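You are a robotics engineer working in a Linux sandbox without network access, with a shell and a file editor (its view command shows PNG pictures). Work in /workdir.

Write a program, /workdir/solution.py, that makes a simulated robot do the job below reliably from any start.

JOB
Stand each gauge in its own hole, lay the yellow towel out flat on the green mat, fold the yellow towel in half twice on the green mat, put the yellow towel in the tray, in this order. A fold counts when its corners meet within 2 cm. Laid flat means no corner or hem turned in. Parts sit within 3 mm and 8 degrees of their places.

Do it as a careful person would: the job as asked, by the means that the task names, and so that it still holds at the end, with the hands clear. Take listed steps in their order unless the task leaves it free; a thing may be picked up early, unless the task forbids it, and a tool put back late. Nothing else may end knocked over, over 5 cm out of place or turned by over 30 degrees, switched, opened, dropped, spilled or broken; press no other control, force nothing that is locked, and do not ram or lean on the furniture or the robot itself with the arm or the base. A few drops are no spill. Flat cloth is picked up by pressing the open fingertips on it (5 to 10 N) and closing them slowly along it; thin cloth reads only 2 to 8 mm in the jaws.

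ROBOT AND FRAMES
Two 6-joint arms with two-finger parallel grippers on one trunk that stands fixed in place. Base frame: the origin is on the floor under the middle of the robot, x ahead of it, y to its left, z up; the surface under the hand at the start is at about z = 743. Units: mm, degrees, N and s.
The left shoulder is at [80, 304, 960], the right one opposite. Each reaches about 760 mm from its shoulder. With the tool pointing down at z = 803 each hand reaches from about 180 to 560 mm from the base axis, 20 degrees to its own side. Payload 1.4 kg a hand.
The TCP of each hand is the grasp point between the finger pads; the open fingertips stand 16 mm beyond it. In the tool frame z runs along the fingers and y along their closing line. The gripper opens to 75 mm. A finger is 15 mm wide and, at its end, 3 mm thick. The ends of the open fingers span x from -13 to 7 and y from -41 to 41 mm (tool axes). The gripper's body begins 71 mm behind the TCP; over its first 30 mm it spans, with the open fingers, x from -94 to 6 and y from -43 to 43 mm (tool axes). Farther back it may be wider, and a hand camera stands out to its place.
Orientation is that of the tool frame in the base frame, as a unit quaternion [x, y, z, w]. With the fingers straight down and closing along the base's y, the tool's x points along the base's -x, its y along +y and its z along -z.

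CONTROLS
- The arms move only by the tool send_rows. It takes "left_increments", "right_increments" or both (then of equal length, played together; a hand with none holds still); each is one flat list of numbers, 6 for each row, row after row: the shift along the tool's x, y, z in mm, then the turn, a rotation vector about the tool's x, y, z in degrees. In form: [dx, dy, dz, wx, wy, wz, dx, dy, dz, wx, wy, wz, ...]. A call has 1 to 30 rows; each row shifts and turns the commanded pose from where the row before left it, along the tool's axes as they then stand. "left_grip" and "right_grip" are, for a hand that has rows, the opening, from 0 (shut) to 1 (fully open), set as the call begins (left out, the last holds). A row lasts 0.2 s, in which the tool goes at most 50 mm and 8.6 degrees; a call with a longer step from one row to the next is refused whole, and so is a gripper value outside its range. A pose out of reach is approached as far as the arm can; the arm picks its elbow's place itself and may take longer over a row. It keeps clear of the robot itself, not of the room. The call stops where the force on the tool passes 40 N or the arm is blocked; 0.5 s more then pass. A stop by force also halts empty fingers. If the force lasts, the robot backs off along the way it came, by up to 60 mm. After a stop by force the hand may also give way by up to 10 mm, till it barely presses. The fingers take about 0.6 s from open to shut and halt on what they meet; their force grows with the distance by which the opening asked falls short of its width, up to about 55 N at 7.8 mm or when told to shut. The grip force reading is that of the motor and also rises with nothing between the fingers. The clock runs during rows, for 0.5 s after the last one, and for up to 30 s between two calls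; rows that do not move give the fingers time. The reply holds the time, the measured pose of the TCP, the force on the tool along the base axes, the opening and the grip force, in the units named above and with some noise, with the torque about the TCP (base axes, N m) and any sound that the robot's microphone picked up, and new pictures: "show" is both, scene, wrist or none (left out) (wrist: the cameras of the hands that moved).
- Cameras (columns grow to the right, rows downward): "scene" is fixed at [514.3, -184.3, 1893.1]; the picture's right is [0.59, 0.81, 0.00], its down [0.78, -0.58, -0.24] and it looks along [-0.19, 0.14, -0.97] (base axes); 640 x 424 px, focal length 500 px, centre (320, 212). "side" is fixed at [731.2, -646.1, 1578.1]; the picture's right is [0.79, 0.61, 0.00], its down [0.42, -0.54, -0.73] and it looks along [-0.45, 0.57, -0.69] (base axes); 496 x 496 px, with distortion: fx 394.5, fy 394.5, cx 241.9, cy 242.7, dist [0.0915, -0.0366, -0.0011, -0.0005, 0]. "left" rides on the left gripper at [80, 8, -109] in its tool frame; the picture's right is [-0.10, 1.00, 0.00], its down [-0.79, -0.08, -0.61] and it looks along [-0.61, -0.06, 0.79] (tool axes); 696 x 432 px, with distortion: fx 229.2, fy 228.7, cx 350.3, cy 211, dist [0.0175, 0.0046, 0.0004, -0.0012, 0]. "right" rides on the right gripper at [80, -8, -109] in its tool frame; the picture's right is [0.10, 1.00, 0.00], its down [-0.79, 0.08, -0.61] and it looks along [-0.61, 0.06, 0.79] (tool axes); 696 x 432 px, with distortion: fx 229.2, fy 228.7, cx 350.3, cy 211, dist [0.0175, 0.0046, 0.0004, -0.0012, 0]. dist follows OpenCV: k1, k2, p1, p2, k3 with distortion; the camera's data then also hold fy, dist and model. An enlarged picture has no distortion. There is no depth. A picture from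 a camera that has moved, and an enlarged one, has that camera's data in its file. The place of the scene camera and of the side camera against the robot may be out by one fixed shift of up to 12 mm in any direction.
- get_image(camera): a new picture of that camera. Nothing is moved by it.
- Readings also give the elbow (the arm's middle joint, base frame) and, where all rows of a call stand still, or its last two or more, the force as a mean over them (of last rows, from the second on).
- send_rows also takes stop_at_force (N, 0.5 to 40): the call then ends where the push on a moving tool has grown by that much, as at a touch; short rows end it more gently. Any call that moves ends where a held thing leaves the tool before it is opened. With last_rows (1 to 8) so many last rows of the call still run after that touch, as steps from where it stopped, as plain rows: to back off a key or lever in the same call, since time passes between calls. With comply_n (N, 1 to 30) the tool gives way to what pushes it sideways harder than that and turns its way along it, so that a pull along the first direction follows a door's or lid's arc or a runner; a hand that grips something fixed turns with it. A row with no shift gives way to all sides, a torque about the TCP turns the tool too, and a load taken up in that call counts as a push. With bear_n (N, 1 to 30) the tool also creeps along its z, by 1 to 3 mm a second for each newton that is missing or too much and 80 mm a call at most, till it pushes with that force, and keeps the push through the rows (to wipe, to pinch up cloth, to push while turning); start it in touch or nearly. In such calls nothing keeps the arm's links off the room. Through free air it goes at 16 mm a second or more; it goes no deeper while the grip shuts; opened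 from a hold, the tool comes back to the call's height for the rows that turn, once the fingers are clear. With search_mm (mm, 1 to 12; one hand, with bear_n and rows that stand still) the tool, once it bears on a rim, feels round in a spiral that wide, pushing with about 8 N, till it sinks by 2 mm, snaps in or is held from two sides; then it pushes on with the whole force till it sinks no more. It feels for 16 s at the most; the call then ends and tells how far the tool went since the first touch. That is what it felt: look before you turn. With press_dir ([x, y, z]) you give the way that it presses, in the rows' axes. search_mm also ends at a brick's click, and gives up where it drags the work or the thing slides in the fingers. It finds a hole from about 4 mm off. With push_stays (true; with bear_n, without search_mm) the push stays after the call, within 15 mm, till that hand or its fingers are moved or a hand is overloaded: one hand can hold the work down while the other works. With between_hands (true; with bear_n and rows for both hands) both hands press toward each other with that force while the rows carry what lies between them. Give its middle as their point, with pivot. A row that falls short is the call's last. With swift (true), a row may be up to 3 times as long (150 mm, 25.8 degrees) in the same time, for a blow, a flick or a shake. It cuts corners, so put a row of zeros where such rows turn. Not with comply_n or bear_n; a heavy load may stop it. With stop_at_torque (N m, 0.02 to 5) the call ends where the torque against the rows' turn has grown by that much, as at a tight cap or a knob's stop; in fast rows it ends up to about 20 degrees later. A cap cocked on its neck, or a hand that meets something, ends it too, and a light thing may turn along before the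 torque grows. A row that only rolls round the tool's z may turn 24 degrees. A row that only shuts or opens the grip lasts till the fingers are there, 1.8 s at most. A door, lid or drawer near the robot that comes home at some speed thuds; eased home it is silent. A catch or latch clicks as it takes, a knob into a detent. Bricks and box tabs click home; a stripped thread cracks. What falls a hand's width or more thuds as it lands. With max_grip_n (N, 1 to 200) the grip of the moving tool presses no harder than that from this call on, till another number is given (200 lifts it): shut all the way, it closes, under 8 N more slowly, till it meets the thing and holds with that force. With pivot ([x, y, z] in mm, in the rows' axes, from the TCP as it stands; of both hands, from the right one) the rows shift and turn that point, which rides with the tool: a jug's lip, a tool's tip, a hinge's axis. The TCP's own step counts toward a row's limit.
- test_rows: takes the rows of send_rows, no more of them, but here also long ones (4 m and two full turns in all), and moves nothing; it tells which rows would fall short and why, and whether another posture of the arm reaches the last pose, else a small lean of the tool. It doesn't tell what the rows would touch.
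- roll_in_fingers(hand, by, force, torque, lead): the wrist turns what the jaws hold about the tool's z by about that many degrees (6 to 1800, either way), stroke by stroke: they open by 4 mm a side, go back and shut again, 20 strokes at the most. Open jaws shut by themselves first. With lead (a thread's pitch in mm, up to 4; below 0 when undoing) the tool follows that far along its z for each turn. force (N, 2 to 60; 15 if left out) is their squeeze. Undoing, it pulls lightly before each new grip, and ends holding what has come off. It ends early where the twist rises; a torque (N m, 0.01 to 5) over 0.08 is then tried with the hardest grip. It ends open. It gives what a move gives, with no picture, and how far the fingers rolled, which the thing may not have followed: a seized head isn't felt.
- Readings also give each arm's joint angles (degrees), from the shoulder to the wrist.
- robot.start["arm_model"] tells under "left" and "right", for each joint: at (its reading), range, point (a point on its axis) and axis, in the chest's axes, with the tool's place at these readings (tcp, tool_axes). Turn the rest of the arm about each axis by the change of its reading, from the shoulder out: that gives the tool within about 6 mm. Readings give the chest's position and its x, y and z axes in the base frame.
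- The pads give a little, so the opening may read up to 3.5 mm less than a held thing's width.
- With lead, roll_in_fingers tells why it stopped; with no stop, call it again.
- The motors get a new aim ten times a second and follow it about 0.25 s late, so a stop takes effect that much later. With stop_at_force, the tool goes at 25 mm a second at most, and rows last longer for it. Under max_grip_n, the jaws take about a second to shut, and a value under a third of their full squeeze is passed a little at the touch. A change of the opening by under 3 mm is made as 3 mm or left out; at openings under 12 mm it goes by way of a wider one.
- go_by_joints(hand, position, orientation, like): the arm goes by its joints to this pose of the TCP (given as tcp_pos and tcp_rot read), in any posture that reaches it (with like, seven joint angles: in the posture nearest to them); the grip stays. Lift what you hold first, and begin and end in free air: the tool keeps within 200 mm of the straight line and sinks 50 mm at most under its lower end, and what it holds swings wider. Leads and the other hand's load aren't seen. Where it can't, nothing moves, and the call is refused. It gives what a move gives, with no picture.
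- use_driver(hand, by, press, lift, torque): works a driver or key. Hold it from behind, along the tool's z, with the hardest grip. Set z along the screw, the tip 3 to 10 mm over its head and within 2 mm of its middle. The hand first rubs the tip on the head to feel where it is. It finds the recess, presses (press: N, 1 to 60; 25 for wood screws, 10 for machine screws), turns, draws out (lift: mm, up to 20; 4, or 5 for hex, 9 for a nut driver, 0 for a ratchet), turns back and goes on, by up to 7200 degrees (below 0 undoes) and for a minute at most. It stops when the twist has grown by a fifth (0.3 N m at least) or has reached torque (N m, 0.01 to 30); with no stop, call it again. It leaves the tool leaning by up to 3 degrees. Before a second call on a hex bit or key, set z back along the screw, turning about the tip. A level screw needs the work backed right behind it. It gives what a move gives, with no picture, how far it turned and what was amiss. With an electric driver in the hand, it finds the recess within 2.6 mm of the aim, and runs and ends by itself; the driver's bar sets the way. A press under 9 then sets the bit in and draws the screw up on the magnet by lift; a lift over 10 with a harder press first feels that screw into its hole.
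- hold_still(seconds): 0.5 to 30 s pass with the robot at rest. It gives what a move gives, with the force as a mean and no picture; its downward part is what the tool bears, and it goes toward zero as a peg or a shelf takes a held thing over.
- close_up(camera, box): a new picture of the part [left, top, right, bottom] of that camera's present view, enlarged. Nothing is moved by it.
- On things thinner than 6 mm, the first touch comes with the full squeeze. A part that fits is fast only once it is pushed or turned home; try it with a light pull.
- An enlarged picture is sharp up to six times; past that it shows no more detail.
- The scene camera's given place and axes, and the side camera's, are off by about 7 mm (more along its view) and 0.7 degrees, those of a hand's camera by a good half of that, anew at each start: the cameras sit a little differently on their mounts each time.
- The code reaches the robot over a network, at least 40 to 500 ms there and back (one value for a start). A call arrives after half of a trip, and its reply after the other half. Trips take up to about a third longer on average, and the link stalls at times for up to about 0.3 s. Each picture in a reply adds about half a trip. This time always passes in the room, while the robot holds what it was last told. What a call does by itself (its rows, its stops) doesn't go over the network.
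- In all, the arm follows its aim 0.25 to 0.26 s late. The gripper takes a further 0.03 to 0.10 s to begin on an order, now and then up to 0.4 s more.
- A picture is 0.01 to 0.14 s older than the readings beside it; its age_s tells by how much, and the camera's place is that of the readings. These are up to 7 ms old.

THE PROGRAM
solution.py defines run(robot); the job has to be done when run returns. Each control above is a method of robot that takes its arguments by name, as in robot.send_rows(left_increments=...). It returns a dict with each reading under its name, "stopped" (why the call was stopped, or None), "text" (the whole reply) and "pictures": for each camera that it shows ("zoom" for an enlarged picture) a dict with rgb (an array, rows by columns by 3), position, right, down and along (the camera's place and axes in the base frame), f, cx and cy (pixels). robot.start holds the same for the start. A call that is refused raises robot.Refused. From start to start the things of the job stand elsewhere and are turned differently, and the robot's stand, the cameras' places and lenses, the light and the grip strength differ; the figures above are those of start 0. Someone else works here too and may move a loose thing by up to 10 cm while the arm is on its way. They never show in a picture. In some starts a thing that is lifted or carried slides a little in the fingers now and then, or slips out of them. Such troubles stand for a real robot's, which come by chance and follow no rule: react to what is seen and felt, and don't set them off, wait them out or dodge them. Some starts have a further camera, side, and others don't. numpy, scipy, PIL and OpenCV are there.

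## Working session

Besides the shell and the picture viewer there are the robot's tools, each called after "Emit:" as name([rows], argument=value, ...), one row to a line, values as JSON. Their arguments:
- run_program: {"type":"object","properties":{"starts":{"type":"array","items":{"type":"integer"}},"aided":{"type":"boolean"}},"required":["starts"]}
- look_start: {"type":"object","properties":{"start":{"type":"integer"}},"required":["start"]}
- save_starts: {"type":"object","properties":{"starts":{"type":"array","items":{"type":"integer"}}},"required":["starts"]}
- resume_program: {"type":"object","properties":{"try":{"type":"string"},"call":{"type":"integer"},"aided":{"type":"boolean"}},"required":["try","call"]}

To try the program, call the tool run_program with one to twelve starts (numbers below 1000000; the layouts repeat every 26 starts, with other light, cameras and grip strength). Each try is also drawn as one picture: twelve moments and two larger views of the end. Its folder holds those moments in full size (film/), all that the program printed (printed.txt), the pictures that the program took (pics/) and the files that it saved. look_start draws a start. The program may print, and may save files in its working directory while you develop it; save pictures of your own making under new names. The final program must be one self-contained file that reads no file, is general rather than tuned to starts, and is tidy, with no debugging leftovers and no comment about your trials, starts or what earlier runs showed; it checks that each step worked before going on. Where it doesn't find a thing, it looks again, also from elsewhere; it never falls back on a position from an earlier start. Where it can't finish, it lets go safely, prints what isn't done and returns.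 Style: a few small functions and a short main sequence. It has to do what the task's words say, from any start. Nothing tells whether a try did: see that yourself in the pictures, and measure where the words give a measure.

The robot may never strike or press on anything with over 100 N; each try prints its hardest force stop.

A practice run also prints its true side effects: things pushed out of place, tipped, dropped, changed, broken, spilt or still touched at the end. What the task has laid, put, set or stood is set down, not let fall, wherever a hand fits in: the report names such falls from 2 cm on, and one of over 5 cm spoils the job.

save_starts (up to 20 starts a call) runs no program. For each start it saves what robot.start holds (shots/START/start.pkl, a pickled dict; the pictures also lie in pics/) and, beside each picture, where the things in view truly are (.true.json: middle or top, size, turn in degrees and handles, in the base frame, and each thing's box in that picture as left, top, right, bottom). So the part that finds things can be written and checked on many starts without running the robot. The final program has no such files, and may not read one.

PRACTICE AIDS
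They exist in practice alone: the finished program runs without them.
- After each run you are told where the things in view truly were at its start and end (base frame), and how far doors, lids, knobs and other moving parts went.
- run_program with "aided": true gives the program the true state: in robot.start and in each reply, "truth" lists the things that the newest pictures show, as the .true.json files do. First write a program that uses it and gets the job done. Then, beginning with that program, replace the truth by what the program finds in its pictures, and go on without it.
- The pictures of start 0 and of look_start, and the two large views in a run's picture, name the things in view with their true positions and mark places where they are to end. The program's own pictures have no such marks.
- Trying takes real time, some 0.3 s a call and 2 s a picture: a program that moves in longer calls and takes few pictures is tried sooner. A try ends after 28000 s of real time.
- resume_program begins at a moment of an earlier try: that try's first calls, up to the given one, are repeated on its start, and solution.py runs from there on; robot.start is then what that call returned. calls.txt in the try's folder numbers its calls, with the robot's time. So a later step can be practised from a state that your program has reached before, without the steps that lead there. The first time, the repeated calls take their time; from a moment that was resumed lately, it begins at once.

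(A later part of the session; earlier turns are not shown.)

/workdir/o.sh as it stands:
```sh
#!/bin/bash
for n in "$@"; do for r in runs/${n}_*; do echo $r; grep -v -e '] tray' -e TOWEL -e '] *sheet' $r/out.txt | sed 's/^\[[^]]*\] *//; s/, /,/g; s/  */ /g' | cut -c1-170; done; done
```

Emit:
run_program(starts=[14,15,18,21,1,4,9,10,11,25,17,20], aided=true)

```text
start 14: the program ran to its end; ended at 928 s after 392 calls; force stops 0; side effects: none; picture: runs/127_start14/film.png
truly, at the start (base frame, mm): oak block middle [480.0, 310.0, 755.0], turned -90.0 degrees; sixteen millimetre gauge middle [331.0, 239.0, 771.0], turned 147.0 degrees; twenty millimetre gauge middle [354.0, 301.0, 771.0], turned -41.0 degrees; twenty-four millimetre gauge middle [447.0, 463.0, 771.0], turned -56.0 degrees; twenty-eight millimetre gauge middle [229.0, 248.0, 771.0], turned -18.0 degrees; thirty-two millimetre gauge middle [360.0, 461.0, 771.0], turned -87.0 degrees; thirty-six millimetre gauge middle [217.0, 347.0, 771.0], turned -41.0 degrees; forty millimetre gauge middle [287.0, 422.0, 771.0], turned 168.0 degrees; yellow towel middle [275.0, -215.0, 760.0], its own corners [[267.0, -260.0, 744.0], [363.0, -304.0, 771.0], [371.0, -223.0, 744.0], [193.0, -87.0, 743.0]], 30% lying open; green mat top [455.0, -50.0, 743.0], turned -90.0 degrees; tray top [370.0, -435.0, 744.0], turned -90.0 degrees
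truly, at the end (base frame, mm): oak block middle [480.0, 310.0, 755.0], turned -90.0 degrees; sixteen millimetre gauge middle [331.0, 239.0, 771.0], turned 147.0 degrees; twenty millimetre gauge middle [354.0, 301.0, 771.0], turned -41.0 degrees; twenty-four millimetre gauge middle [447.0, 463.0, 771.0], turned -56.0 degrees; twenty-eight millimetre gauge middle [229.0, 248.0, 771.0], turned -18.0 degrees; thirty-two millimetre gauge middle [360.0, 461.0, 771.0], turned -87.0 degrees; thirty-six millimetre gauge middle [217.0, 347.0, 771.0], turned -41.0 degrees; forty millimetre gauge middle [287.0, 422.0, 771.0], turned 168.0 degrees; yellow towel middle [425.0, -83.0, 744.0], its own corners [[564.0, 111.0, 745.0], [300.0, 110.0, 744.0], [284.0, -273.0, 749.0], [543.0, -265.0, 744.0]], 99% lying open; green mat top [455.0, -50.0, 743.0], turned -90.0 degrees; tray top [370.0, -435.0, 744.0], turned -90.0 degrees; tray middle [370.0, -435.0, 755.0], turned -90.0 degrees
[17 24s] calib [456.6 -50.4  -0.3] 0.73 5 5
[392 927s] 1
real 2031 cpu 15

start 15: the program ran to its end; ended at 1044 s after 457 calls; force stops 0; side effects: none; picture: runs/127_start15/film.png
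truly, at the start (base frame, mm): oak block middle [641.0, 312.0, 755.0], turned -149.0 degrees; sixteen millimetre gauge middle [409.0, 396.0, 771.0], turned 61.0 degrees; twenty millimetre gauge middle [343.0, 198.0, 771.0], turned 134.0 degrees; twenty-four millimetre gauge middle [461.0, 402.0, 771.0], turned -132.0 degrees; twenty-eight millimetre gauge middle [320.0, 360.0, 771.0], turned 30.0 degrees; thirty-two millimetre gauge middle [397.0, 245.0, 771.0], turned -168.0 degrees; thirty-six millimetre gauge middle [464.0, 263.0, 771.0], turned -72.0 degrees; forty millimetre gauge middle [571.0, 440.0, 771.0], turned -113.0 degrees; yellow towel middle [341.0, -259.0, 761.0], its own corners [[319.0, -291.0, 744.0], [315.0, -402.0, 784.0], [371.0, -271.0, 779.0], [273.0, -161.0, 747.0]], 29% lying open; green mat top [555.0, -100.0, 743.0], turned -90.0 degrees; tray top [470.0, -485.0, 744.0], turned -90.0 degrees; tray middle [470.0, -485.0, 755.0], turned -90.0 degrees
truly, at the end (base frame, mm): oak block middle [641.0, 312.0, 755.0], turned -149.0 degrees; sixteen millimetre gauge middle [409.0, 396.0, 771.0], turned 61.0 degrees; twenty millimetre gauge middle [343.0, 198.0, 771.0], turned 134.0 degrees; twenty-four millimetre gauge middle [461.0, 402.0, 771.0], turned -132.0 degrees; twenty-eight millimetre gauge middle [320.0, 360.0, 771.0], turned 30.0 degrees; thirty-two millimetre gauge middle [397.0, 245.0, 771.0], turned -168.0 degrees; thirty-six millimetre gauge middle [464.0, 263.0, 771.0], turned -72.0 degrees; forty millimetre gauge middle [571.0, 440.0, 771.0], turned -113.0 degrees; yellow towel middle [418.0, -155.0, 750.0], its own corners [[412.0, -30.0, 744.0], [523.0, -134.0, 744.0], [438.0, -36.0, 744.0], [459.0, -62.0, 744.0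]], 30% lying open; green mat top [555.0, -100.0, 743.0], turned -90.0 degrees; tray top [470.0, -485.0, 744.0], turned -90.0 degrees; tray middle [470.0, -485.0, 755.0], turned -90.0 degrees
[17 21s] calib [555.8 -99.7   0.3] 1.27 5 5
[457 1044s] 3
real 2310 cpu 19

start 18: the program ran to its end; ended at 963 s after 395 calls; force stops 0; side effects: none; picture: runs/127_start18/film.png
truly, at the start (base frame, mm): oak block middle [654.0, 356.0, 755.0], turned 4.0 degrees; sixteen millimetre gauge middle [326.0, 376.0, 771.0], turned -113.0 degrees; twenty millimetre gauge middle [506.0, 305.0, 771.0], turned 110.0 degrees; twenty-four millimetre gauge middle [402.0, 252.0, 771.0], turned 33.0 degrees; twenty-eight millimetre gauge middle [395.0, 340.0, 771.0], turned 58.0 degrees; thirty-two millimetre gauge middle [411.0, 416.0, 771.0], turned 69.0 degrees; thirty-six millimetre gauge middle [311.0, 284.0, 771.0], turned -136.0 degrees; forty millimetre gauge middle [575.0, 499.0, 771.0], turned -34.0 degrees; yellow towel middle [402.0, -143.0, 766.0], its own corners [[401.0, -181.0, 744.0], [500.0, -185.0, 784.0], [496.0, -116.0, 744.0], [310.0, -54.0, 744.0]], 23% lying open; green mat top [555.0, -50.0, 743.0], turned -90.0 degrees; tray top [470.0, -435.0, 744.0], turned -90.0 degrees; tray middle [470.0, -435.0, 755.0], turned -90.0 degrees
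truly, at the end (base frame, mm): oak block middle [654.0, 356.0, 755.0], turned 4.0 degrees; sixteen millimetre gauge middle [326.0, 376.0, 771.0], turned -113.0 degrees; twenty millimetre gauge middle [506.0, 305.0, 771.0], turned 110.0 degrees; twenty-four millimetre gauge middle [402.0, 252.0, 771.0], turned 33.0 degrees; twenty-eight millimetre gauge middle [395.0, 340.0, 771.0], turned 58.0 degrees; thirty-two millimetre gauge middle [411.0, 416.0, 771.0], turned 69.0 degrees; thirty-six millimetre gauge middle [311.0, 284.0, 771.0], turned -136.0 degrees; forty millimetre gauge middle [575.0, 499.0, 771.0], turned -34.0 degrees; yellow towel middle [362.0, -103.0, 752.0], its own corners [[511.0, -156.0, 770.0], [389.0, -219.0, 760.0], [323.0, 106.0, 766.0], [405.0, -123.0, 754.0]], 31% lying open; green mat top [555.0, -50.0, 743.0], turned -90.0 degrees; tray top [470.0, -435.0, 744.0], turned -90.0 degrees; tray middle [470.0, -435.0, 755.0], turned -90.0 degrees
[17 27s] calib [555.6 -48.7   0.4] 0.66 5 5
[395 962s] 1
real 2502 cpu 19

start 21: the program ran to its end; ended at 949 s after 443 calls; force stops 0; side effects: none; picture: runs/127_start21/film.png
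truly, at the start (base frame, mm): oak block middle [641.0, 298.0, 755.0], turned -139.0 degrees; sixteen millimetre gauge middle [316.0, 264.0, 771.0], turned 17.0 degrees; twenty millimetre gauge middle [375.0, 238.0, 771.0], turned -155.0 degrees; twenty-four millimetre gauge middle [466.0, 347.0, 771.0], turned -46.0 degrees; twenty-eight millimetre gauge middle [422.0, 399.0, 771.0], turned -29.0 degrees; thirty-two millimetre gauge middle [458.0, 259.0, 771.0], turned -6.0 degrees; thirty-six millimetre gauge middle [374.0, 339.0, 771.0], turned 162.0 degrees; forty millimetre gauge middle [275.0, 338.0, 771.0], turned -12.0 degrees; yellow towel middle [305.0, -127.0, 764.0], its own corners [[293.0, -176.0, 748.0], [398.0, -192.0, 744.0], [414.0, -125.0, 744.0], [266.0, -23.0, 744.0]], 27% lying open; green mat top [505.0, -50.0, 743.0], turned -90.0 degrees; tray top [420.0, -435.0, 744.0], turned -90.0 degrees
truly, at the end (base frame, mm): oak block middle [641.0, 298.0, 755.0], turned -139.0 degrees; sixteen millimetre gauge middle [316.0, 264.0, 771.0], turned 17.0 degrees; twenty millimetre gauge middle [375.0, 238.0, 771.0], turned -155.0 degrees; twenty-four millimetre gauge middle [466.0, 347.0, 771.0], turned -46.0 degrees; twenty-eight millimetre gauge middle [422.0, 399.0, 771.0], turned -29.0 degrees; thirty-two millimetre gauge middle [458.0, 259.0, 771.0], turned -6.0 degrees; thirty-six millimetre gauge middle [374.0, 339.0, 771.0], turned 162.0 degrees; forty millimetre gauge middle [275.0, 338.0, 771.0], turned -12.0 degrees; yellow towel middle [448.0, -98.0, 745.0], its own corners [[564.0, -307.0, 744.0], [310.0, -268.0, 750.0], [335.0, 89.0, 758.0], [589.0, 82.0, 750.0]], 94% lying open; green mat top [505.0, -50.0, 743.0], turned -90.0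 degrees; tray top [420.0, -435.0, 744.0], turned -90.0 degrees; tray middle [420.0, -435.0, 755.0], turned -90.0 degrees
[17 21s] calib [507.2 -51.   -0. ] 0.67 5 5
[225 474s] 5
[443 949s] 1
real 2188 cpu 19

start 1: the program ran to its end; ended at 941 s after 417 calls; force stops 0; side effects: none; picture: runs/127_start1/film.png
truly, at the start (base frame, mm): oak block middle [567.0, 305.0, 755.0], turned -156.0 degrees; sixteen millimetre gauge middle [442.0, 327.0, 771.0], turned 140.0 degrees; twenty millimetre gauge middle [265.0, 307.0, 771.0], turned -77.0 degrees; twenty-four millimetre gauge middle [373.0, 345.0, 771.0], turned -66.0 degrees; twenty-eight millimetre gauge middle [537.0, 422.0, 771.0], turned 25.0 degrees; thirty-two millimetre gauge middle [388.0, 421.0, 771.0], turned -86.0 degrees; thirty-six millimetre gauge middle [250.0, 229.0, 771.0], turned 156.0 degrees; forty millimetre gauge middle [322.0, 278.0, 771.0], turned -43.0 degrees; yellow towel middle [374.0, -144.0, 764.0], its own corners [[379.0, -191.0, 744.0], [462.0, -206.0, 772.0], [487.0, -156.0, 744.0], [315.0, -13.0, 744.0]], 28% lying open; green mat top [505.0, -50.0, 743.0], turned -90.0 degrees; tray top [420.0, -435.0, 744.0], turned -90.0 degrees
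truly, at the end (base frame, mm): oak block middle [567.0, 305.0, 755.0], turned -156.0 degrees; sixteen millimetre gauge middle [442.0, 327.0, 771.0], turned 140.0 degrees; twenty millimetre gauge middle [265.0, 307.0, 771.0], turned -77.0 degrees; twenty-four millimetre gauge middle [373.0, 345.0, 771.0], turned -66.0 degrees; twenty-eight millimetre gauge middle [537.0, 422.0, 771.0], turned 25.0 degrees; thirty-two millimetre gauge middle [388.0, 421.0, 771.0], turned -86.0 degrees; thirty-six millimetre gauge middle [250.0, 229.0, 771.0], turned 156.0 degrees; forty millimetre gauge middle [322.0, 278.0, 771.0], turned -43.0 degrees; yellow towel middle [419.0, -93.0, 744.0], its own corners [[546.0, 102.0, 757.0], [293.0, 83.0, 758.0], [291.0, -291.0, 752.0], [553.0, -274.0, 744.0]], 98% lying open; green mat top [505.0, -50.0, 743.0], turned -90.0 degrees; tray top [420.0, -435.0, 744.0], turned -90.0 degrees; tray middle [420.0, -435.0, 755.0], turned -90.0 degrees
[17 23s] calib [506.  -50.4  -0.3] 0.61 5 5
[417 941s] 1
real 2182 cpu 18

start 4: the program ran to its end; ended at 913 s after 419 calls; force stops 0; side effects: none; picture: runs/127_start4/film.png
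truly, at the start (base frame, mm): oak block middle [679.0, 353.0, 755.0], turned 178.0 degrees; sixteen millimetre gauge middle [439.0, 467.0, 771.0], turned 74.0 degrees; twenty millimetre gauge middle [564.0, 293.0, 771.0], turned 139.0 degrees; twenty-four millimetre gauge middle [562.0, 474.0, 771.0], turned -24.0 degrees; twenty-eight millimetre gauge middle [441.0, 277.0, 771.0], turned -48.0 degrees; thirty-two millimetre gauge middle [380.0, 414.0, 771.0], turned -161.0 degrees; thirty-six millimetre gauge middle [448.0, 389.0, 771.0], turned 69.0 degrees; forty millimetre gauge middle [522.0, 356.0, 771.0], turned -177.0 degrees; yellow towel middle [391.0, -194.0, 760.0], its own corners [[364.0, -223.0, 744.0], [447.0, -329.0, 769.0], [454.0, -222.0, 744.0], [340.0, -50.0, 744.0]], 31% lying open; green mat top [555.0, -50.0, 743.0], turned -90.0 degrees; tray top [470.0, -435.0, 744.0], turned -90.0 degrees; tray middle [470.0, -435.0, 755.0], turned -90.0 degrees
truly, at the end (base frame, mm): oak block middle [679.0, 353.0, 755.0], turned 178.0 degrees; sixteen millimetre gauge middle [439.0, 467.0, 771.0], turned 74.0 degrees; twenty millimetre gauge middle [564.0, 293.0, 771.0], turned 139.0 degrees; twenty-four millimetre gauge middle [562.0, 474.0, 771.0], turned -24.0 degrees; twenty-eight millimetre gauge middle [441.0, 277.0, 771.0], turned -48.0 degrees; thirty-two millimetre gauge middle [380.0, 414.0, 771.0], turned -161.0 degrees; thirty-six millimetre gauge middle [448.0, 389.0, 771.0], turned 69.0 degrees; forty millimetre gauge middle [522.0, 356.0, 771.0], turned -177.0 degrees; yellow towel middle [461.0, -103.0, 744.0], its own corners [[593.0, -300.0, 750.0], [329.0, -287.0, 744.0], [331.0, 90.0, 755.0], [586.0, 73.0, 744.0]], 100%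 lying open; green mat top [555.0, -50.0, 743.0], turned -90.0 degrees; tray top [470.0, -435.0, 744.0], turned -90.0 degrees; tray middle [470.0, -435.0, 755.0], turned -90.0 degrees
[17 21s] calib [555.5 -51.1  -0.2] 0.69 5 5
[205 439s] 5
[419 913s] 1
real 1947 cpu 16

start 9: the program ran to its end; ended at 916 s after 366 calls; force stops 1, the hardest at 40 N; side effects: none; picture: runs/127_start9/film.png
truly, at the start (base frame, mm): oak block middle [623.0, 356.0, 755.0], turned 174.0 degrees; sixteen millimetre gauge middle [505.0, 402.0, 771.0], turned -143.0 degrees; twenty millimetre gauge middle [260.0, 389.0, 771.0], turned 98.0 degrees; twenty-four millimetre gauge middle [387.0, 244.0, 771.0], turned -121.0 degrees; twenty-eight millimetre gauge middle [447.0, 334.0, 771.0], turned 179.0 degrees; thirty-two millimetre gauge middle [266.0, 295.0, 771.0], turned -159.0 degrees; thirty-six millimetre gauge middle [344.0, 436.0, 771.0], turned -134.0 degrees; forty millimetre gauge middle [528.0, 252.0, 771.0], turned 72.0 degrees; yellow towel middle [338.0, -208.0, 766.0], its own corners [[337.0, -263.0, 744.0], [457.0, -216.0, 744.0], [428.0, -170.0, 744.0], [237.0, -149.0, 743.0]], 25% lying open; green mat top [505.0, -50.0, 743.0], turned -90.0 degrees; tray top [420.0, -435.0, 744.0], turned -90.0 degrees
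truly, at the end (base frame, mm): oak block middle [623.0, 356.0, 755.0], turned 174.0 degrees; sixteen millimetre gauge middle [505.0, 402.0, 771.0], turned -143.0 degrees; twenty millimetre gauge middle [260.0, 389.0, 771.0], turned 98.0 degrees; twenty-four millimetre gauge middle [387.0, 244.0, 771.0], turned -121.0 degrees; twenty-eight millimetre gauge middle [447.0, 334.0, 771.0], turned 179.0 degrees; thirty-two millimetre gauge middle [266.0, 295.0, 771.0], turned -159.0 degrees; thirty-six millimetre gauge middle [344.0, 436.0, 771.0], turned -134.0 degrees; forty millimetre gauge middle [528.0, 252.0, 771.0], turned 72.0 degrees; yellow towel middle [417.0, -442.0, 749.0], its own corners [[487.0, -358.0, 745.0], [486.0, -359.0, 749.0], [488.0, -347.0, 751.0], [485.0, -367.0, 761.0]], 26% lying open; green mat top [505.0, -50.0, 743.0], turned -90.0 degrees; tray top [420.0, -435.0, 744.0], turned -90.0 degrees; tray middle [420.0, -435.0, 755.0], turned -90.0 degrees
[17 27s] calib [507.4 -49.    0.3] 0.72 5 5
[341 863s] STOPPED stopped in row 5 (right hand): the force on the tool passed its limit at 40 N (the readings are from after the stop); the commanded pose is now the measured one
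[366 914s] 4
real 2081 cpu 16

start 10: the program ran to its end; ended at 904 s after 395 calls; force stops 0; side effects: none; picture: runs/127_start10/film.png
truly, at the start (base frame, mm): oak block middle [438.0, 243.0, 755.0], turned 0.0 degrees; sixteen millimetre gauge middle [292.0, 219.0, 771.0], turned 17.0 degrees; twenty millimetre gauge middle [451.0, 337.0, 771.0], turned 165.0 degrees; twenty-four millimetre gauge middle [319.0, 440.0, 771.0], turned 117.0 degrees; twenty-eight millimetre gauge middle [366.0, 371.0, 771.0], turned 139.0 degrees; thirty-two millimetre gauge middle [234.0, 225.0, 771.0], turned 109.0 degrees; thirty-six millimetre gauge middle [218.0, 334.0, 771.0], turned -46.0 degrees; forty millimetre gauge middle [450.0, 450.0, 771.0], turned 9.0 degrees; yellow towel middle [332.0, -209.0, 762.0], its own corners [[334.0, -256.0, 744.0], [428.0, -248.0, 744.0], [442.0, -181.0, 744.0], [247.0, -82.0, 744.0]], 31% lying open; green mat top [455.0, -100.0, 743.0], turned -90.0 degrees; tray top [370.0, -485.0, 744.0], turned -90.0 degrees
truly, at the end (base frame, mm): oak block middle [438.0, 243.0, 755.0], turned 0.0 degrees; sixteen millimetre gauge middle [292.0, 219.0, 771.0], turned 17.0 degrees; twenty millimetre gauge middle [451.0, 337.0, 771.0], turned 165.0 degrees; twenty-four millimetre gauge middle [319.0, 440.0, 771.0], turned 117.0 degrees; twenty-eight millimetre gauge middle [366.0, 371.0, 771.0], turned 139.0 degrees; thirty-two millimetre gauge middle [234.0, 225.0, 771.0], turned 109.0 degrees; thirty-six millimetre gauge middle [218.0, 334.0, 771.0], turned -46.0 degrees; forty millimetre gauge middle [450.0, 450.0, 771.0], turned 9.0 degrees; yellow towel middle [397.0, -482.0, 748.0], its own corners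 [[461.0, -389.0, 751.0], [461.0, -390.0, 745.0], [457.0, -394.0, 747.0], [458.0, -393.0, 745.0]], 26% lying open; green mat top [455.0, -100.0, 743.0], turned -90.0 degrees; tray top [370.0, -485.0, 744.0], turned -90.0 degrees; tray middle [370.0, -485.0, 755.0], turned -90.0 degrees
[17 22s] calib [ 456.9 -101.4   -0.3] 0.63 5 5
[46 84s] STOPPED stopped in row 7 (right hand): the held thing left the tool; the commanded pose is now the measured one
[395 903s] 5
real 1963 cpu 15

start 11: the program ran to its end; ended at 949 s after 392 calls; force stops 0; side effects: none; picture: runs/127_start11/film.png
truly, at the start (base frame, mm): oak block middle [524.0, 312.0, 755.0], turned -88.0 degrees; sixteen millimetre gauge middle [284.0, 328.0, 771.0], turned -32.0 degrees; twenty millimetre gauge middle [440.0, 390.0, 771.0], turned 6.0 degrees; twenty-four millimetre gauge middle [329.0, 330.0, 771.0], turned 0.0 degrees; twenty-eight millimetre gauge middle [270.0, 435.0, 771.0], turned -152.0 degrees; thirty-two millimetre gauge middle [649.0, 260.0, 771.0], turned 96.0 degrees; thirty-six millimetre gauge middle [583.0, 442.0, 771.0], turned -82.0 degrees; forty millimetre gauge middle [353.0, 250.0, 771.0], turned 29.0 degrees; yellow towel middle [303.0, -206.0, 764.0], its own corners [[284.0, -252.0, 744.0], [342.0, -322.0, 784.0], [300.0, -280.0, 792.0], [248.0, -70.0, 744.0]], 23% lying open; green mat top [505.0, -50.0, 743.0], turned -90.0 degrees; tray top [420.0, -435.0, 744.0], turned -90.0 degrees
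truly, at the end (base frame, mm): oak block middle [524.0, 312.0, 755.0], turned -88.0 degrees; sixteen millimetre gauge middle [284.0, 328.0, 771.0], turned -32.0 degrees; twenty millimetre gauge middle [440.0, 390.0, 771.0], turned 6.0 degrees; twenty-four millimetre gauge middle [329.0, 330.0, 771.0], turned 0.0 degrees; twenty-eight millimetre gauge middle [270.0, 435.0, 771.0], turned -152.0 degrees; thirty-two millimetre gauge middle [649.0, 260.0, 771.0], turned 96.0 degrees; thirty-six millimetre gauge middle [583.0, 442.0, 771.0], turned -82.0 degrees; forty millimetre gauge middle [353.0, 250.0, 771.0], turned 29.0 degrees; yellow towel middle [428.0, -86.0, 746.0], its own corners [[320.0, -268.0, 744.0], [518.0, -229.0, 757.0], [547.0, 114.0, 749.0], [278.0, 95.0, 744.0]], 90% lying open; green mat top [505.0, -50.0, 743.0], turned -90.0 degrees; tray top [420.0, -435.0, 744.0], turned -90.0 degrees; tray middle [420.0, -435.0, 755.0], turned -90.0 degrees
[17 26s] calib [508.3 -51.    0.4] 0.62 5 5
[96 215s] STOPPED stopped in row 4 (left hand): the held thing left the tool; the commanded pose is now the measured one
[357 865s] STOPPED stopped in row 3 (left hand): the held thing left the tool; the commanded pose is now the measured one
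[392 948s] 1
real 2169 cpu 17

start 25: the program ran to its end; ended at 988 s after 406 calls; force stops 0; side effects: none; picture: runs/127_start25/film.png
truly, at the start (base frame, mm): oak block middle [584.0, 365.0, 755.0], turned -110.0 degrees; sixteen millimetre gauge middle [235.0, 425.0, 771.0], turned 38.0 degrees; twenty millimetre gauge middle [236.0, 368.0, 771.0], turned 34.0 degrees; twenty-four millimetre gauge middle [280.0, 504.0, 771.0], turned 166.0 degrees; twenty-eight millimetre gauge middle [338.0, 452.0, 771.0], turned -9.0 degrees; thirty-two millimetre gauge middle [333.0, 382.0, 771.0], turned -82.0 degrees; thirty-six millimetre gauge middle [367.0, 545.0, 771.0], turned 23.0 degrees; forty millimetre gauge middle [469.0, 497.0, 771.0], turned 180.0 degrees; yellow towel middle [327.0, -130.0, 765.0], its own corners [[326.0, -179.0, 744.0], [428.0, -179.0, 745.0], [435.0, -139.0, 744.0], [258.0, -18.0, 744.0]], 27% lying open; green mat top [455.0, 0.0, 743.0], turned -90.0 degrees; tray top [370.0, -385.0, 744.0], turned -90.0 degrees
truly, at the end (base frame, mm): oak block middle [584.0, 365.0, 755.0], turned -110.0 degrees; sixteen millimetre gauge middle [235.0, 425.0, 771.0], turned 38.0 degrees; twenty millimetre gauge middle [236.0, 368.0, 771.0], turned 34.0 degrees; twenty-four millimetre gauge middle [280.0, 504.0, 771.0], turned 166.0 degrees; twenty-eight millimetre gauge middle [338.0, 452.0, 771.0], turned -9.0 degrees; thirty-two millimetre gauge middle [333.0, 382.0, 771.0], turned -82.0 degrees; thirty-six millimetre gauge middle [367.0, 545.0, 771.0], turned 23.0 degrees; forty millimetre gauge middle [469.0, 497.0, 771.0], turned 180.0 degrees; yellow towel middle [457.0, -34.0, 744.0], its own corners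 [[322.0, -226.0, 752.0], [586.0, -220.0, 744.0], [591.0, 163.0, 747.0], [326.0, 146.0, 744.0]], 100% lying open; green mat top [455.0, 0.0, 743.0], turned -90.0 degrees; tray top [371.0, -386.0, 744.0], turned -90.0 degrees; tray middle [371.0, -386.0, 755.0], turned -90.0 degrees
[17 27s] calib [456.2   0.1  -0.2] 0.7 5 5
[37 69s] STOPPED stopped in row 4 (right hand): the held thing left the tool; the commanded pose is now the measured one
[406 986s] 1
real 2317 cpu 18

start 17: the program ran to its end; ended at 928 s after 499 calls; force stops 0; side effects: none; picture: runs/127_start17/film.png
truly, at the start (base frame, mm): oak block middle [550.0, 379.0, 755.0], turned 5.0 degrees; sixteen millimetre gauge middle [303.0, 321.0, 771.0], turned 169.0 degrees; twenty millimetre gauge middle [479.0, 287.0, 771.0], turned 136.0 degrees; twenty-four millimetre gauge middle [335.0, 502.0, 771.0], turned 30.0 degrees; twenty-eight millimetre gauge middle [250.0, 307.0, 771.0], turned -156.0 degrees; thirty-two millimetre gauge middle [575.0, 277.0, 771.0], turned 25.0 degrees; thirty-six millimetre gauge middle [224.0, 382.0, 771.0], turned -24.0 degrees; forty millimetre gauge middle [352.0, 406.0, 771.0], turned -81.0 degrees; yellow towel middle [295.0, -172.0, 764.0], its own corners [[267.0, -184.0, 744.0], [298.0, -278.0, 768.0], [289.0, -227.0, 779.0], [191.0, -38.0, 744.0]], 28% lying open; green mat top [455.0, 0.0, 743.0], turned -90.0 degrees; tray top [370.0, -385.0, 744.0], turned -90.0 degrees; tray middle [370.0, -385.0, 755.0], turned -90.0 degrees
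truly, at the end (base frame, mm): oak block middle [550.0, 379.0, 755.0], turned 5.0 degrees; sixteen millimetre gauge middle [610.0, 360.0, 783.0], turned 132.0 degrees; twenty millimetre gauge middle [574.0, 357.0, 783.0], turned 146.0 degrees; twenty-four millimetre gauge middle [535.0, 353.0, 783.0], turned -1.0 degrees; twenty-eight millimetre gauge middle [494.0, 350.0, 783.0], turned 143.0 degrees; thirty-two millimetre gauge middle [597.0, 408.0, 783.0], turned 35.0 degrees; thirty-six millimetre gauge middle [549.0, 403.0, 783.0], turned 51.0 degrees; forty millimetre gauge middle [499.0, 399.0, 783.0], turned -81.0 degrees; yellow towel middle [384.0, 50.0, 749.0], its own corners [[278.0, -148.0, 768.0], [353.0, 77.0, 750.0], [419.0, 146.0, 744.0], [591.0, 40.0, 757.0]], 69% lying open; green mat top [455.0, 0.0, 743.0], turned -90.0 degrees; tray top [370.0, -385.0, 744.0], turned -90.0 degrees; tray middle [370.0, -385.0, 755.0], turned -90.0 degrees
[17 22s] calib [456.7  -0.2   0. ] 1.18 5 5
[248 368s] gauges done
[499 928s] 1
real 1978 cpu 50

start 20: the program ran to its end; ended at 919 s after 480 calls; force stops 0; side effects: none; picture: runs/127_start20/film.png
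truly, at the start (base frame, mm): oak block middle [712.0, 334.0, 755.0], turned 16.0 degrees; sixteen millimetre gauge middle [353.0, 384.0, 771.0], turned 157.0 degrees; twenty millimetre gauge middle [357.0, 318.0, 771.0], turned 133.0 degrees; twenty-four millimetre gauge middle [567.0, 433.0, 771.0], turned -64.0 degrees; twenty-eight millimetre gauge middle [503.0, 395.0, 771.0], turned -7.0 degrees; thirty-two millimetre gauge middle [360.0, 442.0, 771.0], turned -31.0 degrees; thirty-six millimetre gauge middle [410.0, 261.0, 771.0], turned 115.0 degrees; forty millimetre gauge middle [487.0, 273.0, 771.0], turned -135.0 degrees; yellow towel middle [409.0, -160.0, 763.0], its own corners [[421.0, -202.0, 744.0], [522.0, -185.0, 744.0], [536.0, -138.0, 744.0], [307.0, -67.0, 744.0]], 29% lying open; green mat top [555.0, -50.0, 743.0], turned -90.0 degrees; tray top [470.0, -435.0, 744.0], turned -90.0 degrees
truly, at the end (base frame, mm): oak block middle [665.0, 331.0, 755.0], turned 22.0 degrees; sixteen millimetre gauge middle [730.0, 330.0, 783.0], turned 179.0 degrees; twenty millimetre gauge middle [695.0, 316.0, 783.0], turned 123.0 degrees; twenty-four millimetre gauge middle [659.0, 302.0, 783.0], turned -54.0 degrees; twenty-eight millimetre gauge middle [620.0, 287.0, 783.0], turned 142.0 degrees; thirty-two millimetre gauge middle [703.0, 372.0, 783.0], turned -44.0 degrees; thirty-six millimetre gauge middle [659.0, 355.0, 783.0], turned 126.0 degrees; forty millimetre gauge middle [611.0, 336.0, 783.0], turned -135.0 degrees; yellow towel middle [452.0, -82.0, 745.0], its own corners [[590.0, 113.0, 749.0], [320.0, 94.0, 744.0], [315.0, -272.0, 744.0], [579.0, -282.0, 747.0]], 97% lying open; green mat top [555.0, -50.0, 743.0], turned -90.0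 degrees; tray top [470.0, -435.0, 744.0], turned -90.0 degrees; tray middle [470.0, -435.0, 755.0], turned -90.0 degrees
[17 24s] calib [557.9 -49.7   0.1] 0.66 5 5
[167 288s] STOPPED stopped in row 5 (left hand): the held thing left the tool; the commanded pose is now the measured one
[297 487s] gauges done
[480 918s] 1
real 1707 cpu 61
```

```bash
cd /workdir && cat seq.py && python3 seq.py 127
```

```text
import sys,glob,re
for run in sorted(glob.glob('runs/%s_*'%sys.argv[1]),key=lambda r:int(r.split('start')[1])):
    if len(sys.argv)>2 and run.split('start')[1] not in sys.argv[2].split(','): continue
    out=[]
    for l in open(run+'/out.txt'):
        m=re.match(r'\[(\d+) (\d+)s\] *(.*)',l)
        if not m: continue
        t=re.sub(r' +',' ',m.group(3)).replace(', ',',').replace('[ ','[')
        if t.startswith('PAIR'): out.append('P')
        elif t.startswith('ONE'): out.append('O')
        elif t.startswith('TURN'): out.append('T')
        elif t.startswith('WIPE'): out.append('W'+t.split()[1])
        elif t.startswith('STRAIGHTEN'): out.append('S'+t.split()[1])
        elif t.startswith('TROUBLE'): out.append('!'+t[8:22].replace(' ','_'))
        elif t.startswith('FLAT') or t.startswith('DONE'): out.append('*%s@%s*'%(t[:11].split('(')[0].strip(),m.group(2)))
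        elif t.startswith('sheet'):
            g=re.search(r'short \[(.*?)\].*off (\S+).*true in \[(.*?)\] z \[(.*?)\]',t)
            if g:
                s,i,z=[list(map(int,g.group(k).split())) for k in (1,3,4)]
                out.append('('+' '.join('%d:%d/%d/z%d'%(k,s[k],i[k],z[k]) for k in range(4) if s[k]>9 or i[k]>12 or z[k]>9)+')')
    print(run.split('_')[1],' '.join(out))
start1 P P P (1:-5/5/z15) O P P (1:12/10/z7 3:5/14/z1) P (0:40/45/z0 1:20/15/z7 3:4/15/z2) T (2:9/16/z10) S0 S1 S2 (2:12/19/z10) T (0:20/22/z14 1:21/14/z16 3:22/37/z15) T (2:13/16/z5) S2 (2:16/16/z0) P (1:17/19/z0 2:18/19/z2) T (0:16/23/z14 3:16/58/z24) T (0:11/18/z9 2:16/18/z2) S0 S2 (2:19/23/z0) T (0:20/28/z18 3:16/29/z14) P (1:13/14/z0 2:-1/7/z13 3:11/26/z14)
start4 P P (0:12/17/z0 3:16/18/z0) T (0:21/32/z18 2:17/18/z14 3:18/22/z14) S0 S1 S2 S3 (2:17/18/z13) S2 () *DONE FLAT@314* *DONE fold 1@368* *DONE fold 2@406* *DONE tray@439* P P (2:5/7/z10 3:3/1/z11) P (0:19/28/z0 1:10/10/z0 3:10/15/z17) T T (0:15/33/z18 3:18/37/z23) T (0:15/21/z10 1:7/10/z11 3:2/5/z11) S0 S1 S2 (0:11/15/z0 3:4/6/z11) S0 S2 (0:8/16/z0 2:22/24/z0 3:4/7/z11)
start9 P P P (0:13/15/z13 2:11/13/z9 3:22/24/z20) P (0:28/28/z10 2:9/14/z13 3:2/8/z18) T P P (1:20/26/z0 2:7/12/z17) T T (1:12/13/z0 3:13/19/z13) S1 S3 (1:11/12/z0 3:10/11/z0) P (1:16/20/z0 3:12/16/z0) T (0:20/35/z12 2:11/15/z12) S0 S2 (0:9/10/z12 2:8/12/z12) *DONE FLAT@760* *DONE fold 1@822* !Failed_stopped *DONE fold 2@874*
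start10 P !Failed_stopped P P (2:10/10/z12 3:15/16/z7) P P P (0:8/16/z0 2:19/34/z0 3:3/1/z13) T (1:25/34/z13 2:13/14/z0 3:11/18/z17) T (0:11/10/z0 2:26/40/z0 3:8/6/z10) S0 S2 S3 (2:19/28/z0) S0 S2 (2:18/31/z0) T (0:0/7/z13 1:10/17/z9 3:26/45/z12) S1 S2 S3 (0:0/7/z11 1:12/17/z9 3:14/12/z15) S1 S3 (3:6/4/z11) *DONE FLAT@775* *DONE fold 1@830* *DONE fold 2@867* *DONE tray@903*
start11 O O P P !Failed_stopped P P P (0:14/19/z0 1:17/19/z0 3:18/26/z0) P (0:34/40/z13 1:18/27/z0 3:24/21/z0) T (0:23/40/z6 2:27/27/z26 3:20/20/z0) S0 S2 S3 (0:12/23/z11 3:11/8/z0) S0 S3 () *DONE FLAT@640* *DONE fold 1@698* P (1:34/61/z26 3:18/28/z0) T !Failed_stopped P
start14 P P P (3:55/70/z0) P (3:33/36/z0) T (0:8/17/z10 2:16/19/z10) S0 S2 () *DONE FLAT@367* P P (2:12/12/z2 3:11/9/z12) T (0:7/18/z13) S0 S1 (0:13/14/z2) T (0:3/27/z23 1:19/20/z0 2:14/12/z7 3:10/3/z1) T (0:1/9/z10 1:14/22/z0) S1 S2 (1:10/18/z0) S1 S2 (1:10/14/z0) P (1:13/26/z0)
start15 O O P P (1:26/38/z0 2:30/59/z0 3:15/16/z0) P P (1:13/14/z0) T (0:23/33/z14 1:7/8/z10 3:3/7/z11) T T (0:12/20/z11 3:1/7/z14) S0 (3:1/7/z14) P (1:26/53/z0 3:2/6/z10) T (2:17/21/z0 3:17/25/z13) T (0:11/18/z10 2:20/28/z0 3:8/19/z23) S0 S2 S3 (2:14/15/z0 3:0/4/z10) S2 (2:12/14/z0) T P (1:11/12/z0 3:10/16/z10) T (0:10/18/z9 3:8/15/z16) S0 S2 S3 (2:10/10/z0 3:2/8/z12) *DONE FLAT@952* *DONE fold 1@1008*
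start17 O P P (2:15/26/z14 3:9/9/z21) T (0:16/26/z20 1:8/14/z12 3:10/10/z0) S0 S1 S3 () S0 () *DONE FLAT@644* *DONE fold 1@698* *DONE fold 2@734* P P
start18 P P () S0 S3 () *DONE FLAT@193* P P P P P P P P P P P P !Failed_the_fin
start20 P (3:10/14/z0) P P (1:15/17/z0 3:23/49/z0) T (0:10/15/z11 2:27/45/z19 3:17/30/z10) S0 S2 S3 (3:16/20/z10) S3 (3:19/20/z9) T (3:20/19/z0) S0 S3 (3:19/19/z0)
start21 P P P (0:25/27/z16 2:19/31/z24 3:2/1/z11) P (0:24/26/z21 2:20/28/z27) T (0:21/30/z15 1:18/20/z0) T (0:19/30/z16 2:4/6/z11) S0 (2:4/6/z11) *DONE FLAT@352* *DONE fold 1@404* *DONE fold 2@440* *DONE tray@474* P P P (1:22/22/z30 3:11/16/z0) P (0:27/33/z0 1:17/16/z20 3:11/12/z0) T (1:9/10/z11 2:18/25/z12 3:14/17/z0) S1 S2 S3 (0:10/9/z4) S0 () T (0:10/8/z0 3:25/28/z15) T (0:26/24/z6 2:10/12/z6 3:9/19/z14)
start25 P !Failed_stopped P P (0:18/27/z0 1:10/10/z0 2:9/13/z10) T (1:10/13/z15 3:18/19/z10) S1 S3 () *DONE FLAT@303* *DONE fold 1@364* *DONE fold 2@404* P P P O P P (1:15/15/z0 3:11/11/z0) T (0:18/22/z11 2:18/19/z10) T (0:6/12/z15 1:13/13/z0 3:20/21/z10) S0 S1 S3 (1:12/15/z0 3:14/17/z0)
```

```bash
cd /workdir && for s in 14 15 18 21 1 4 9 10 11 25 17 20; do echo == $s $(head -1 runs/127_start$s/out.txt | cut -c30-); grep -E "on mat|FOLDED|truly|clamped max [0-9]{1,2} | apart|DONE|TROUBLE|DRAWN|PUSH|UNFOLD" runs/127_start$s/out.txt | sed 's/^\[[0-9]* /[/' | cut -c1-130; done
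```

```text
== 14 ff': 8, 'depth': 16, 'ahead': 3}
[367s] DONE FLAT
[400s]  on mat {'10': (5, [3, -4, 1]), '32': (4, [1, 0, -4])} [2.7, 2.7]
[424s] FOLDED (138.0, 396.0) [11.2  3.1  4.4 15.2] 15
[424s]  truly max 379 [[-1, 1, 1], [1, -1, 2], [2, -377, 28], [1, -375, 34]] [403  31] 
[424s] UNFOLD [(1.0, 'c1:39')]
== 15 ff': 8, 'depth': 21, 'ahead': -6}
[952s] DONE FLAT
[983s]  on mat {'10': (6, [1, -1, -6]), '32': (6, [-1, -6, 2])} [2.4, 2.4]
[1008s] FOLDED (138.0, 396.0) [ -7.    1.6 -13.8  -5.1] 16
[1008s]  truly max 384 [[-1, 1, 0], [1, -1, 0], [-26, -364, 12], [-2, -381, 29]] [442 -21] 
[1008s] DONE fold 1
[1044s] FOLDED (138.0, 198.0) [19.  -4.3 -7.2 16. ] 14
[1044s]  truly max 152 [[-6, 15, 0], [6, -15, 0], [-30, 27, 0], [51, -100, 0]] [448 -49] 
== 18 ff': 8, 'depth': 16, 'ahead': 3}
[193s] DONE FLAT
[229s]  on mat {'10': (6, [4, -5, 2]), '32': (4, [-4, 2, -1])} [2.6, 2.6]
[254s] FOLDED (138.0, 396.0) [-12.4   3.2 -16.3  -6.1] 16
[254s]  truly max 385 [[-2, 1, 8], [2, -1, 9], [-1, -376, 29], [1, -383, 33]] [439  27] 
[254s] UNFOLD [(1.0, 'c2:38')]
[953s] TROUBLE Failed the fingers missed the towel [('work', 1834), ('lay_anew', 1853), ('pinch', 1558)]
== 21 ff': 8, 'depth': 21, 'ahead': -6}
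[352s] DONE FLAT
[381s]  on mat {'10': (2, [0, 2, -2]), '32': (14, [2, -1, 14])} [2.4, 2.4]
[404s] FOLDED (138.0, 396.0) [ -3.8  -1.5  -9.1 -13.1] 16
[404s]  truly max 380 [[-1, 0, 0], [1, 0, 14], [2, -377, 28], [2, -378, 35]] [399  29] 
[404s] DONE fold 1
[440s] FOLDED (138.0, 198.0) [ 1.7  5.5  2.3 -2. ] 14
[440s]  truly max 14 [[-2, 0, 0], [2, 0, 2], [4, 10, 1], [4, 7, 10]] [408   0] 
[440s]  apart 1.76 2.3
[440s] DONE fold 2
[455s]  clamped max 14 [[-1, 0, 0], [1, 0, 2], [4, 11, 1], [3, 8, 10]] [406   6] 4.2
[474s] FOLDED (138.0, 198.0) [ 2.2  4.4 -4.8 -9.2] -2
[474s]  truly max 12 [[0, 0, 1], [0, 0, 3], [4, 2, 5], [4, -1, 12]] [ 466 -357] 
[474s]  apart 3.2 2.1
[474s] DONE tray
[476s] UNFOLD [(1.0, 'c2:35')]
== 1 ff': 8, 'depth': 16, 'ahead': 3}
== 4 ff': 8, 'depth': 21, 'ahead': -6}
[314s] DONE FLAT
[345s]  on mat {'10': (8, [2, -2, -8]), '32': (2, [2, 0, 2])} [2.3, 2.7]
[368s] FOLDED (138.0, 396.0) [ 2.9 -0.2 -3.9 -2.5] 15
[368s]  truly max 379 [[0, 0, 2], [0, 0, 4], [4, -377, 31], [3, -372, 36]] [445  33] 
[368s] DONE fold 1
[406s] FOLDED (138.0, 198.0) [5.  6.2 3.1 1. ] 13
[406s]  truly max 14 [[0, 0, 0], [0, 0, 2], [9, -5, 1], [8, -3, 10]] [451   0] 
[406s]  apart 6.27 2.06
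[406s] DONE fold 2
[421s]  clamped max 14 [[0, 0, 0], [0, 0, 2], [9, -5, 1], [8, -3, 10]] [451   0] 4.9
[439s] FOLDED (138.0, 198.0) [4.4 4.  3.4 2.2] -1
[439s]  truly max 13 [[-1, 0, 1], [1, 0, 3], [6, -4, 3], [6, -4, 11]] [ 504 -351] 
[439s]  apart 5.44 1.78
[439s] DONE tray
[441s] UNFOLD [(1.0, 'c0:44')]
== 9 ff': 8, 'depth': 16, 'ahead': 3}
[760s] DONE FLAT
[796s]  on mat {'10': (15, [-1, -9, 12]), '32': (4, [-1, -1, -4])} [2.5, 2.5]
[822s] FOLDED (138.0, 396.0) [ 0.   0.2 -7.6 -8.6] 15
[822s]  truly max 384 [[0, 4, 0], [0, -4, 12], [1, -376, 29], [0, -377, 32]] [403  29] 
[822s] DONE fold 1
[863s] TROUBLE Failed stopped in row 5 (right hand): the force on the tool passed its limit  [('see_towel', 1402), ('swing', 453),
[874s] FOLDED (138.0, 198.0) [ 3.5  7.7  5.2 -4.2] 13
[874s]  truly max 18 [[-1, 3, 0], [1, -3, 5], [10, 11, 2], [4, 13, 13]] [420 -20] 
[874s]  apart 6.25 0.58
[874s] DONE fold 2
[893s]  clamped max 17 [[0, 3, 1], [0, -3, 5], [9, 11, 2], [4, 10, 14]] [419 -19] 2.8
[914s] FOLDED (138.0, 198.0) [-2.1  1.3 -1.9 -0. ] -3
[914s]  truly max 22 [[0, 0, 1], [0, 0, 5], [0, 11, 7], [-1, -8, 17]] [ 486 -358] 
[914s]  apart 20.02 7.64
== 10 ff': 8, 'depth': 21, 'ahead': -6}
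[84s] TROUBLE Failed stopped in row 7 (right hand): the held thing left the tool; the comma [('work', 1834), ('lay_anew', 1858), (
[775s] DONE FLAT
[807s]  on mat {'10': (7, [-1, 2, 7]), '32': (6, [0, 1, -6])} [2.6, 2.5]
[830s] FOLDED (138.0, 396.0) [ 3.1 -0.1  3.4  0.8] 16
[830s]  truly max 375 [[0, 0, 0], [0, 0, 6], [3, -374, 25], [2, -367, 29]] [402 -19] 
[830s] DONE fold 1
[867s] FOLDED (138.0, 198.0) [ 3.6 -0.4  9.5  6.6] 14
[867s]  truly max 20 [[0, 0, 0], [0, 0, 3], [0, 18, 0], [-1, 19, 4]] [415 -63] 
[867s]  apart 2.76 1.49
[867s] DONE fold 2
[884s]  clamped max 21 [[0, 0, 0], [0, 0, 3], [0, 18, 0], [-1, 20, 4]] [415 -63] 4.4
[903s] FOLDED (138.0, 198.0) [ 2.2  4.4 -3.1 -1.7] 0
[903s]  truly max 7 [[0, 0, 1], [0, 0, 3], [3, 3, 1], [3, 4, 7]] [ 457 -393] 
[903s]  apart 4.56 0.98
[903s] DONE tray
== 11 ff': 8, 'depth': 16, 'ahead': 3}
[215s] TROUBLE Failed stopped in row 4 (left hand): the held thing left the tool; the comman [('work', 1834), ('lay_anew', 1858), 
[640s] DONE FLAT
[673s]  on mat {'10': (4, [-2, -4, -1]), '32': (3, [0, 1, 3])} [2.3, 2.7]
[698s] FOLDED (138.0, 396.0) [ 5.1 -0.8 -6.8 -1.8] 15
[698s]  truly max 381 [[0, 0, 0], [0, 0, 3], [9, -377, 27], [7, -380, 30]] [396  33] 
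[698s] DONE fold 1
[738s] FOLDED (138.0, 198.0) [ 7.8  9.9 -6.1  3.9] 16
[738s]  truly max 14 [[1, -1, 0], [-1, 1, 1], [-2, -4, 9], [-5, -1, 13]] [406  -9] 
[738s] UNFOLD [(1.0, 'c0:36')]
[865s] TROUBLE Failed stopped in row 3 (left hand): the held thing left the tool; the comman [('work', 1830), ('turn_over', 1769),
== 25 ff': 8, 'depth': 21, 'ahead': -6}
[69s] TROUBLE Failed stopped in row 4 (right hand): the held thing left the tool; the comma [('work', 1834), ('lay_anew', 1858), (
[303s] DONE FLAT
[339s]  on mat {'10': (12, [0, 1, 12]), '32': (10, [-7, -6, -5])} [2.4, 2.4]
[364s] FOLDED (138.0, 396.0) [ -4.3  -0.9 -10.2  -5. ] 15
[364s]  truly max 378 [[-1, 0, 6], [1, 0, 8], [5, -377, 28], [6, -377, 32]] [403  79] 
[364s] DONE fold 1
[404s] FOLDED (138.0, 198.0) [ 3.5  3.2 -0.5  4.2] 16
[404s]  truly max 15 [[0, 0, 0], [0, 0, 2], [1, 15, 0], [5, 7, 9]] [408  48] 
[404s]  apart 7.05 0.58
[404s] DONE fold 2
[424s]  clamped max 16 [[0, 0, 0], [0, 0, 2], [1, 16, 0], [6, 7, 9]] [408  48] 11.9
[445s] FOLDED (138.0, 198.0) [0.6 6.7 0.3 4.1] 0
[445s]  truly max 26 [[0, 0, 1], [0, 0, 3], [0, 5, 5], [13, -15, 11]] [ 471 -296] 
[445s]  apart 23.93 0.17
[445s] UNFOLD [(1.0, 'c2:38')]
== 17 ff': 8, 'depth': 16, 'ahead': 3}
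[212s] GTROUBLE Failed gauge 36 would not go into its hole [('move_gauges', 1245), ('move_gauge', 1207)]
[644s] DONE FLAT
[675s]  on mat {'10': (4, [-2, 2, 3]), '32': (4, [-1, -3, -3])} [2.4, 2.4]
[698s] FOLDED (138.0, 396.0) [-2.8  1.1 -9.   4.5] 15
[698s]  truly max 376 [[-1, 0, 6], [1, 0, 9], [6, -375, 30], [3, -371, 34]] [405  79] 
[698s] DONE fold 1
[734s] FOLDED (138.0, 198.0) [3.3 0.7 7.1 6.4] 12
[734s]  truly max 17 [[0, 0, 2], [0, 0, 3], [1, 17, 0], [3, 16, 3]] [416  42] 
[734s]  apart 2.19 1.43
[734s] DONE fold 2
[750s]  clamped max 19 [[0, 0, 2], [0, 0, 3], [1, 17, 0], [2, 18, 3]] [416  43] 4.2
[769s] FOLDED (138.0, 198.0) [2.3 4.2 4.2 4.1] 0
[769s]  truly max 8 [[0, 0, 1], [0, 0, 3], [4, 3, 4], [6, 3, 5]] [ 457 -302] 
[769s]  apart 3.38 0.13
[769s] UNFOLD [(1.0, 'c2:37')]
== 20 ff': 8, 'depth': 21, 'ahead': -6}
[57s] DRAWN [25.4  1.3  0.2]
[78s] DRAWN [39.8  2.7  0.1]
[288s] GTROUBLE Failed stopped in row 5 (left hand): the held thing left the tool; the comman [('move_gauges', 1245), ('move_gauge
```

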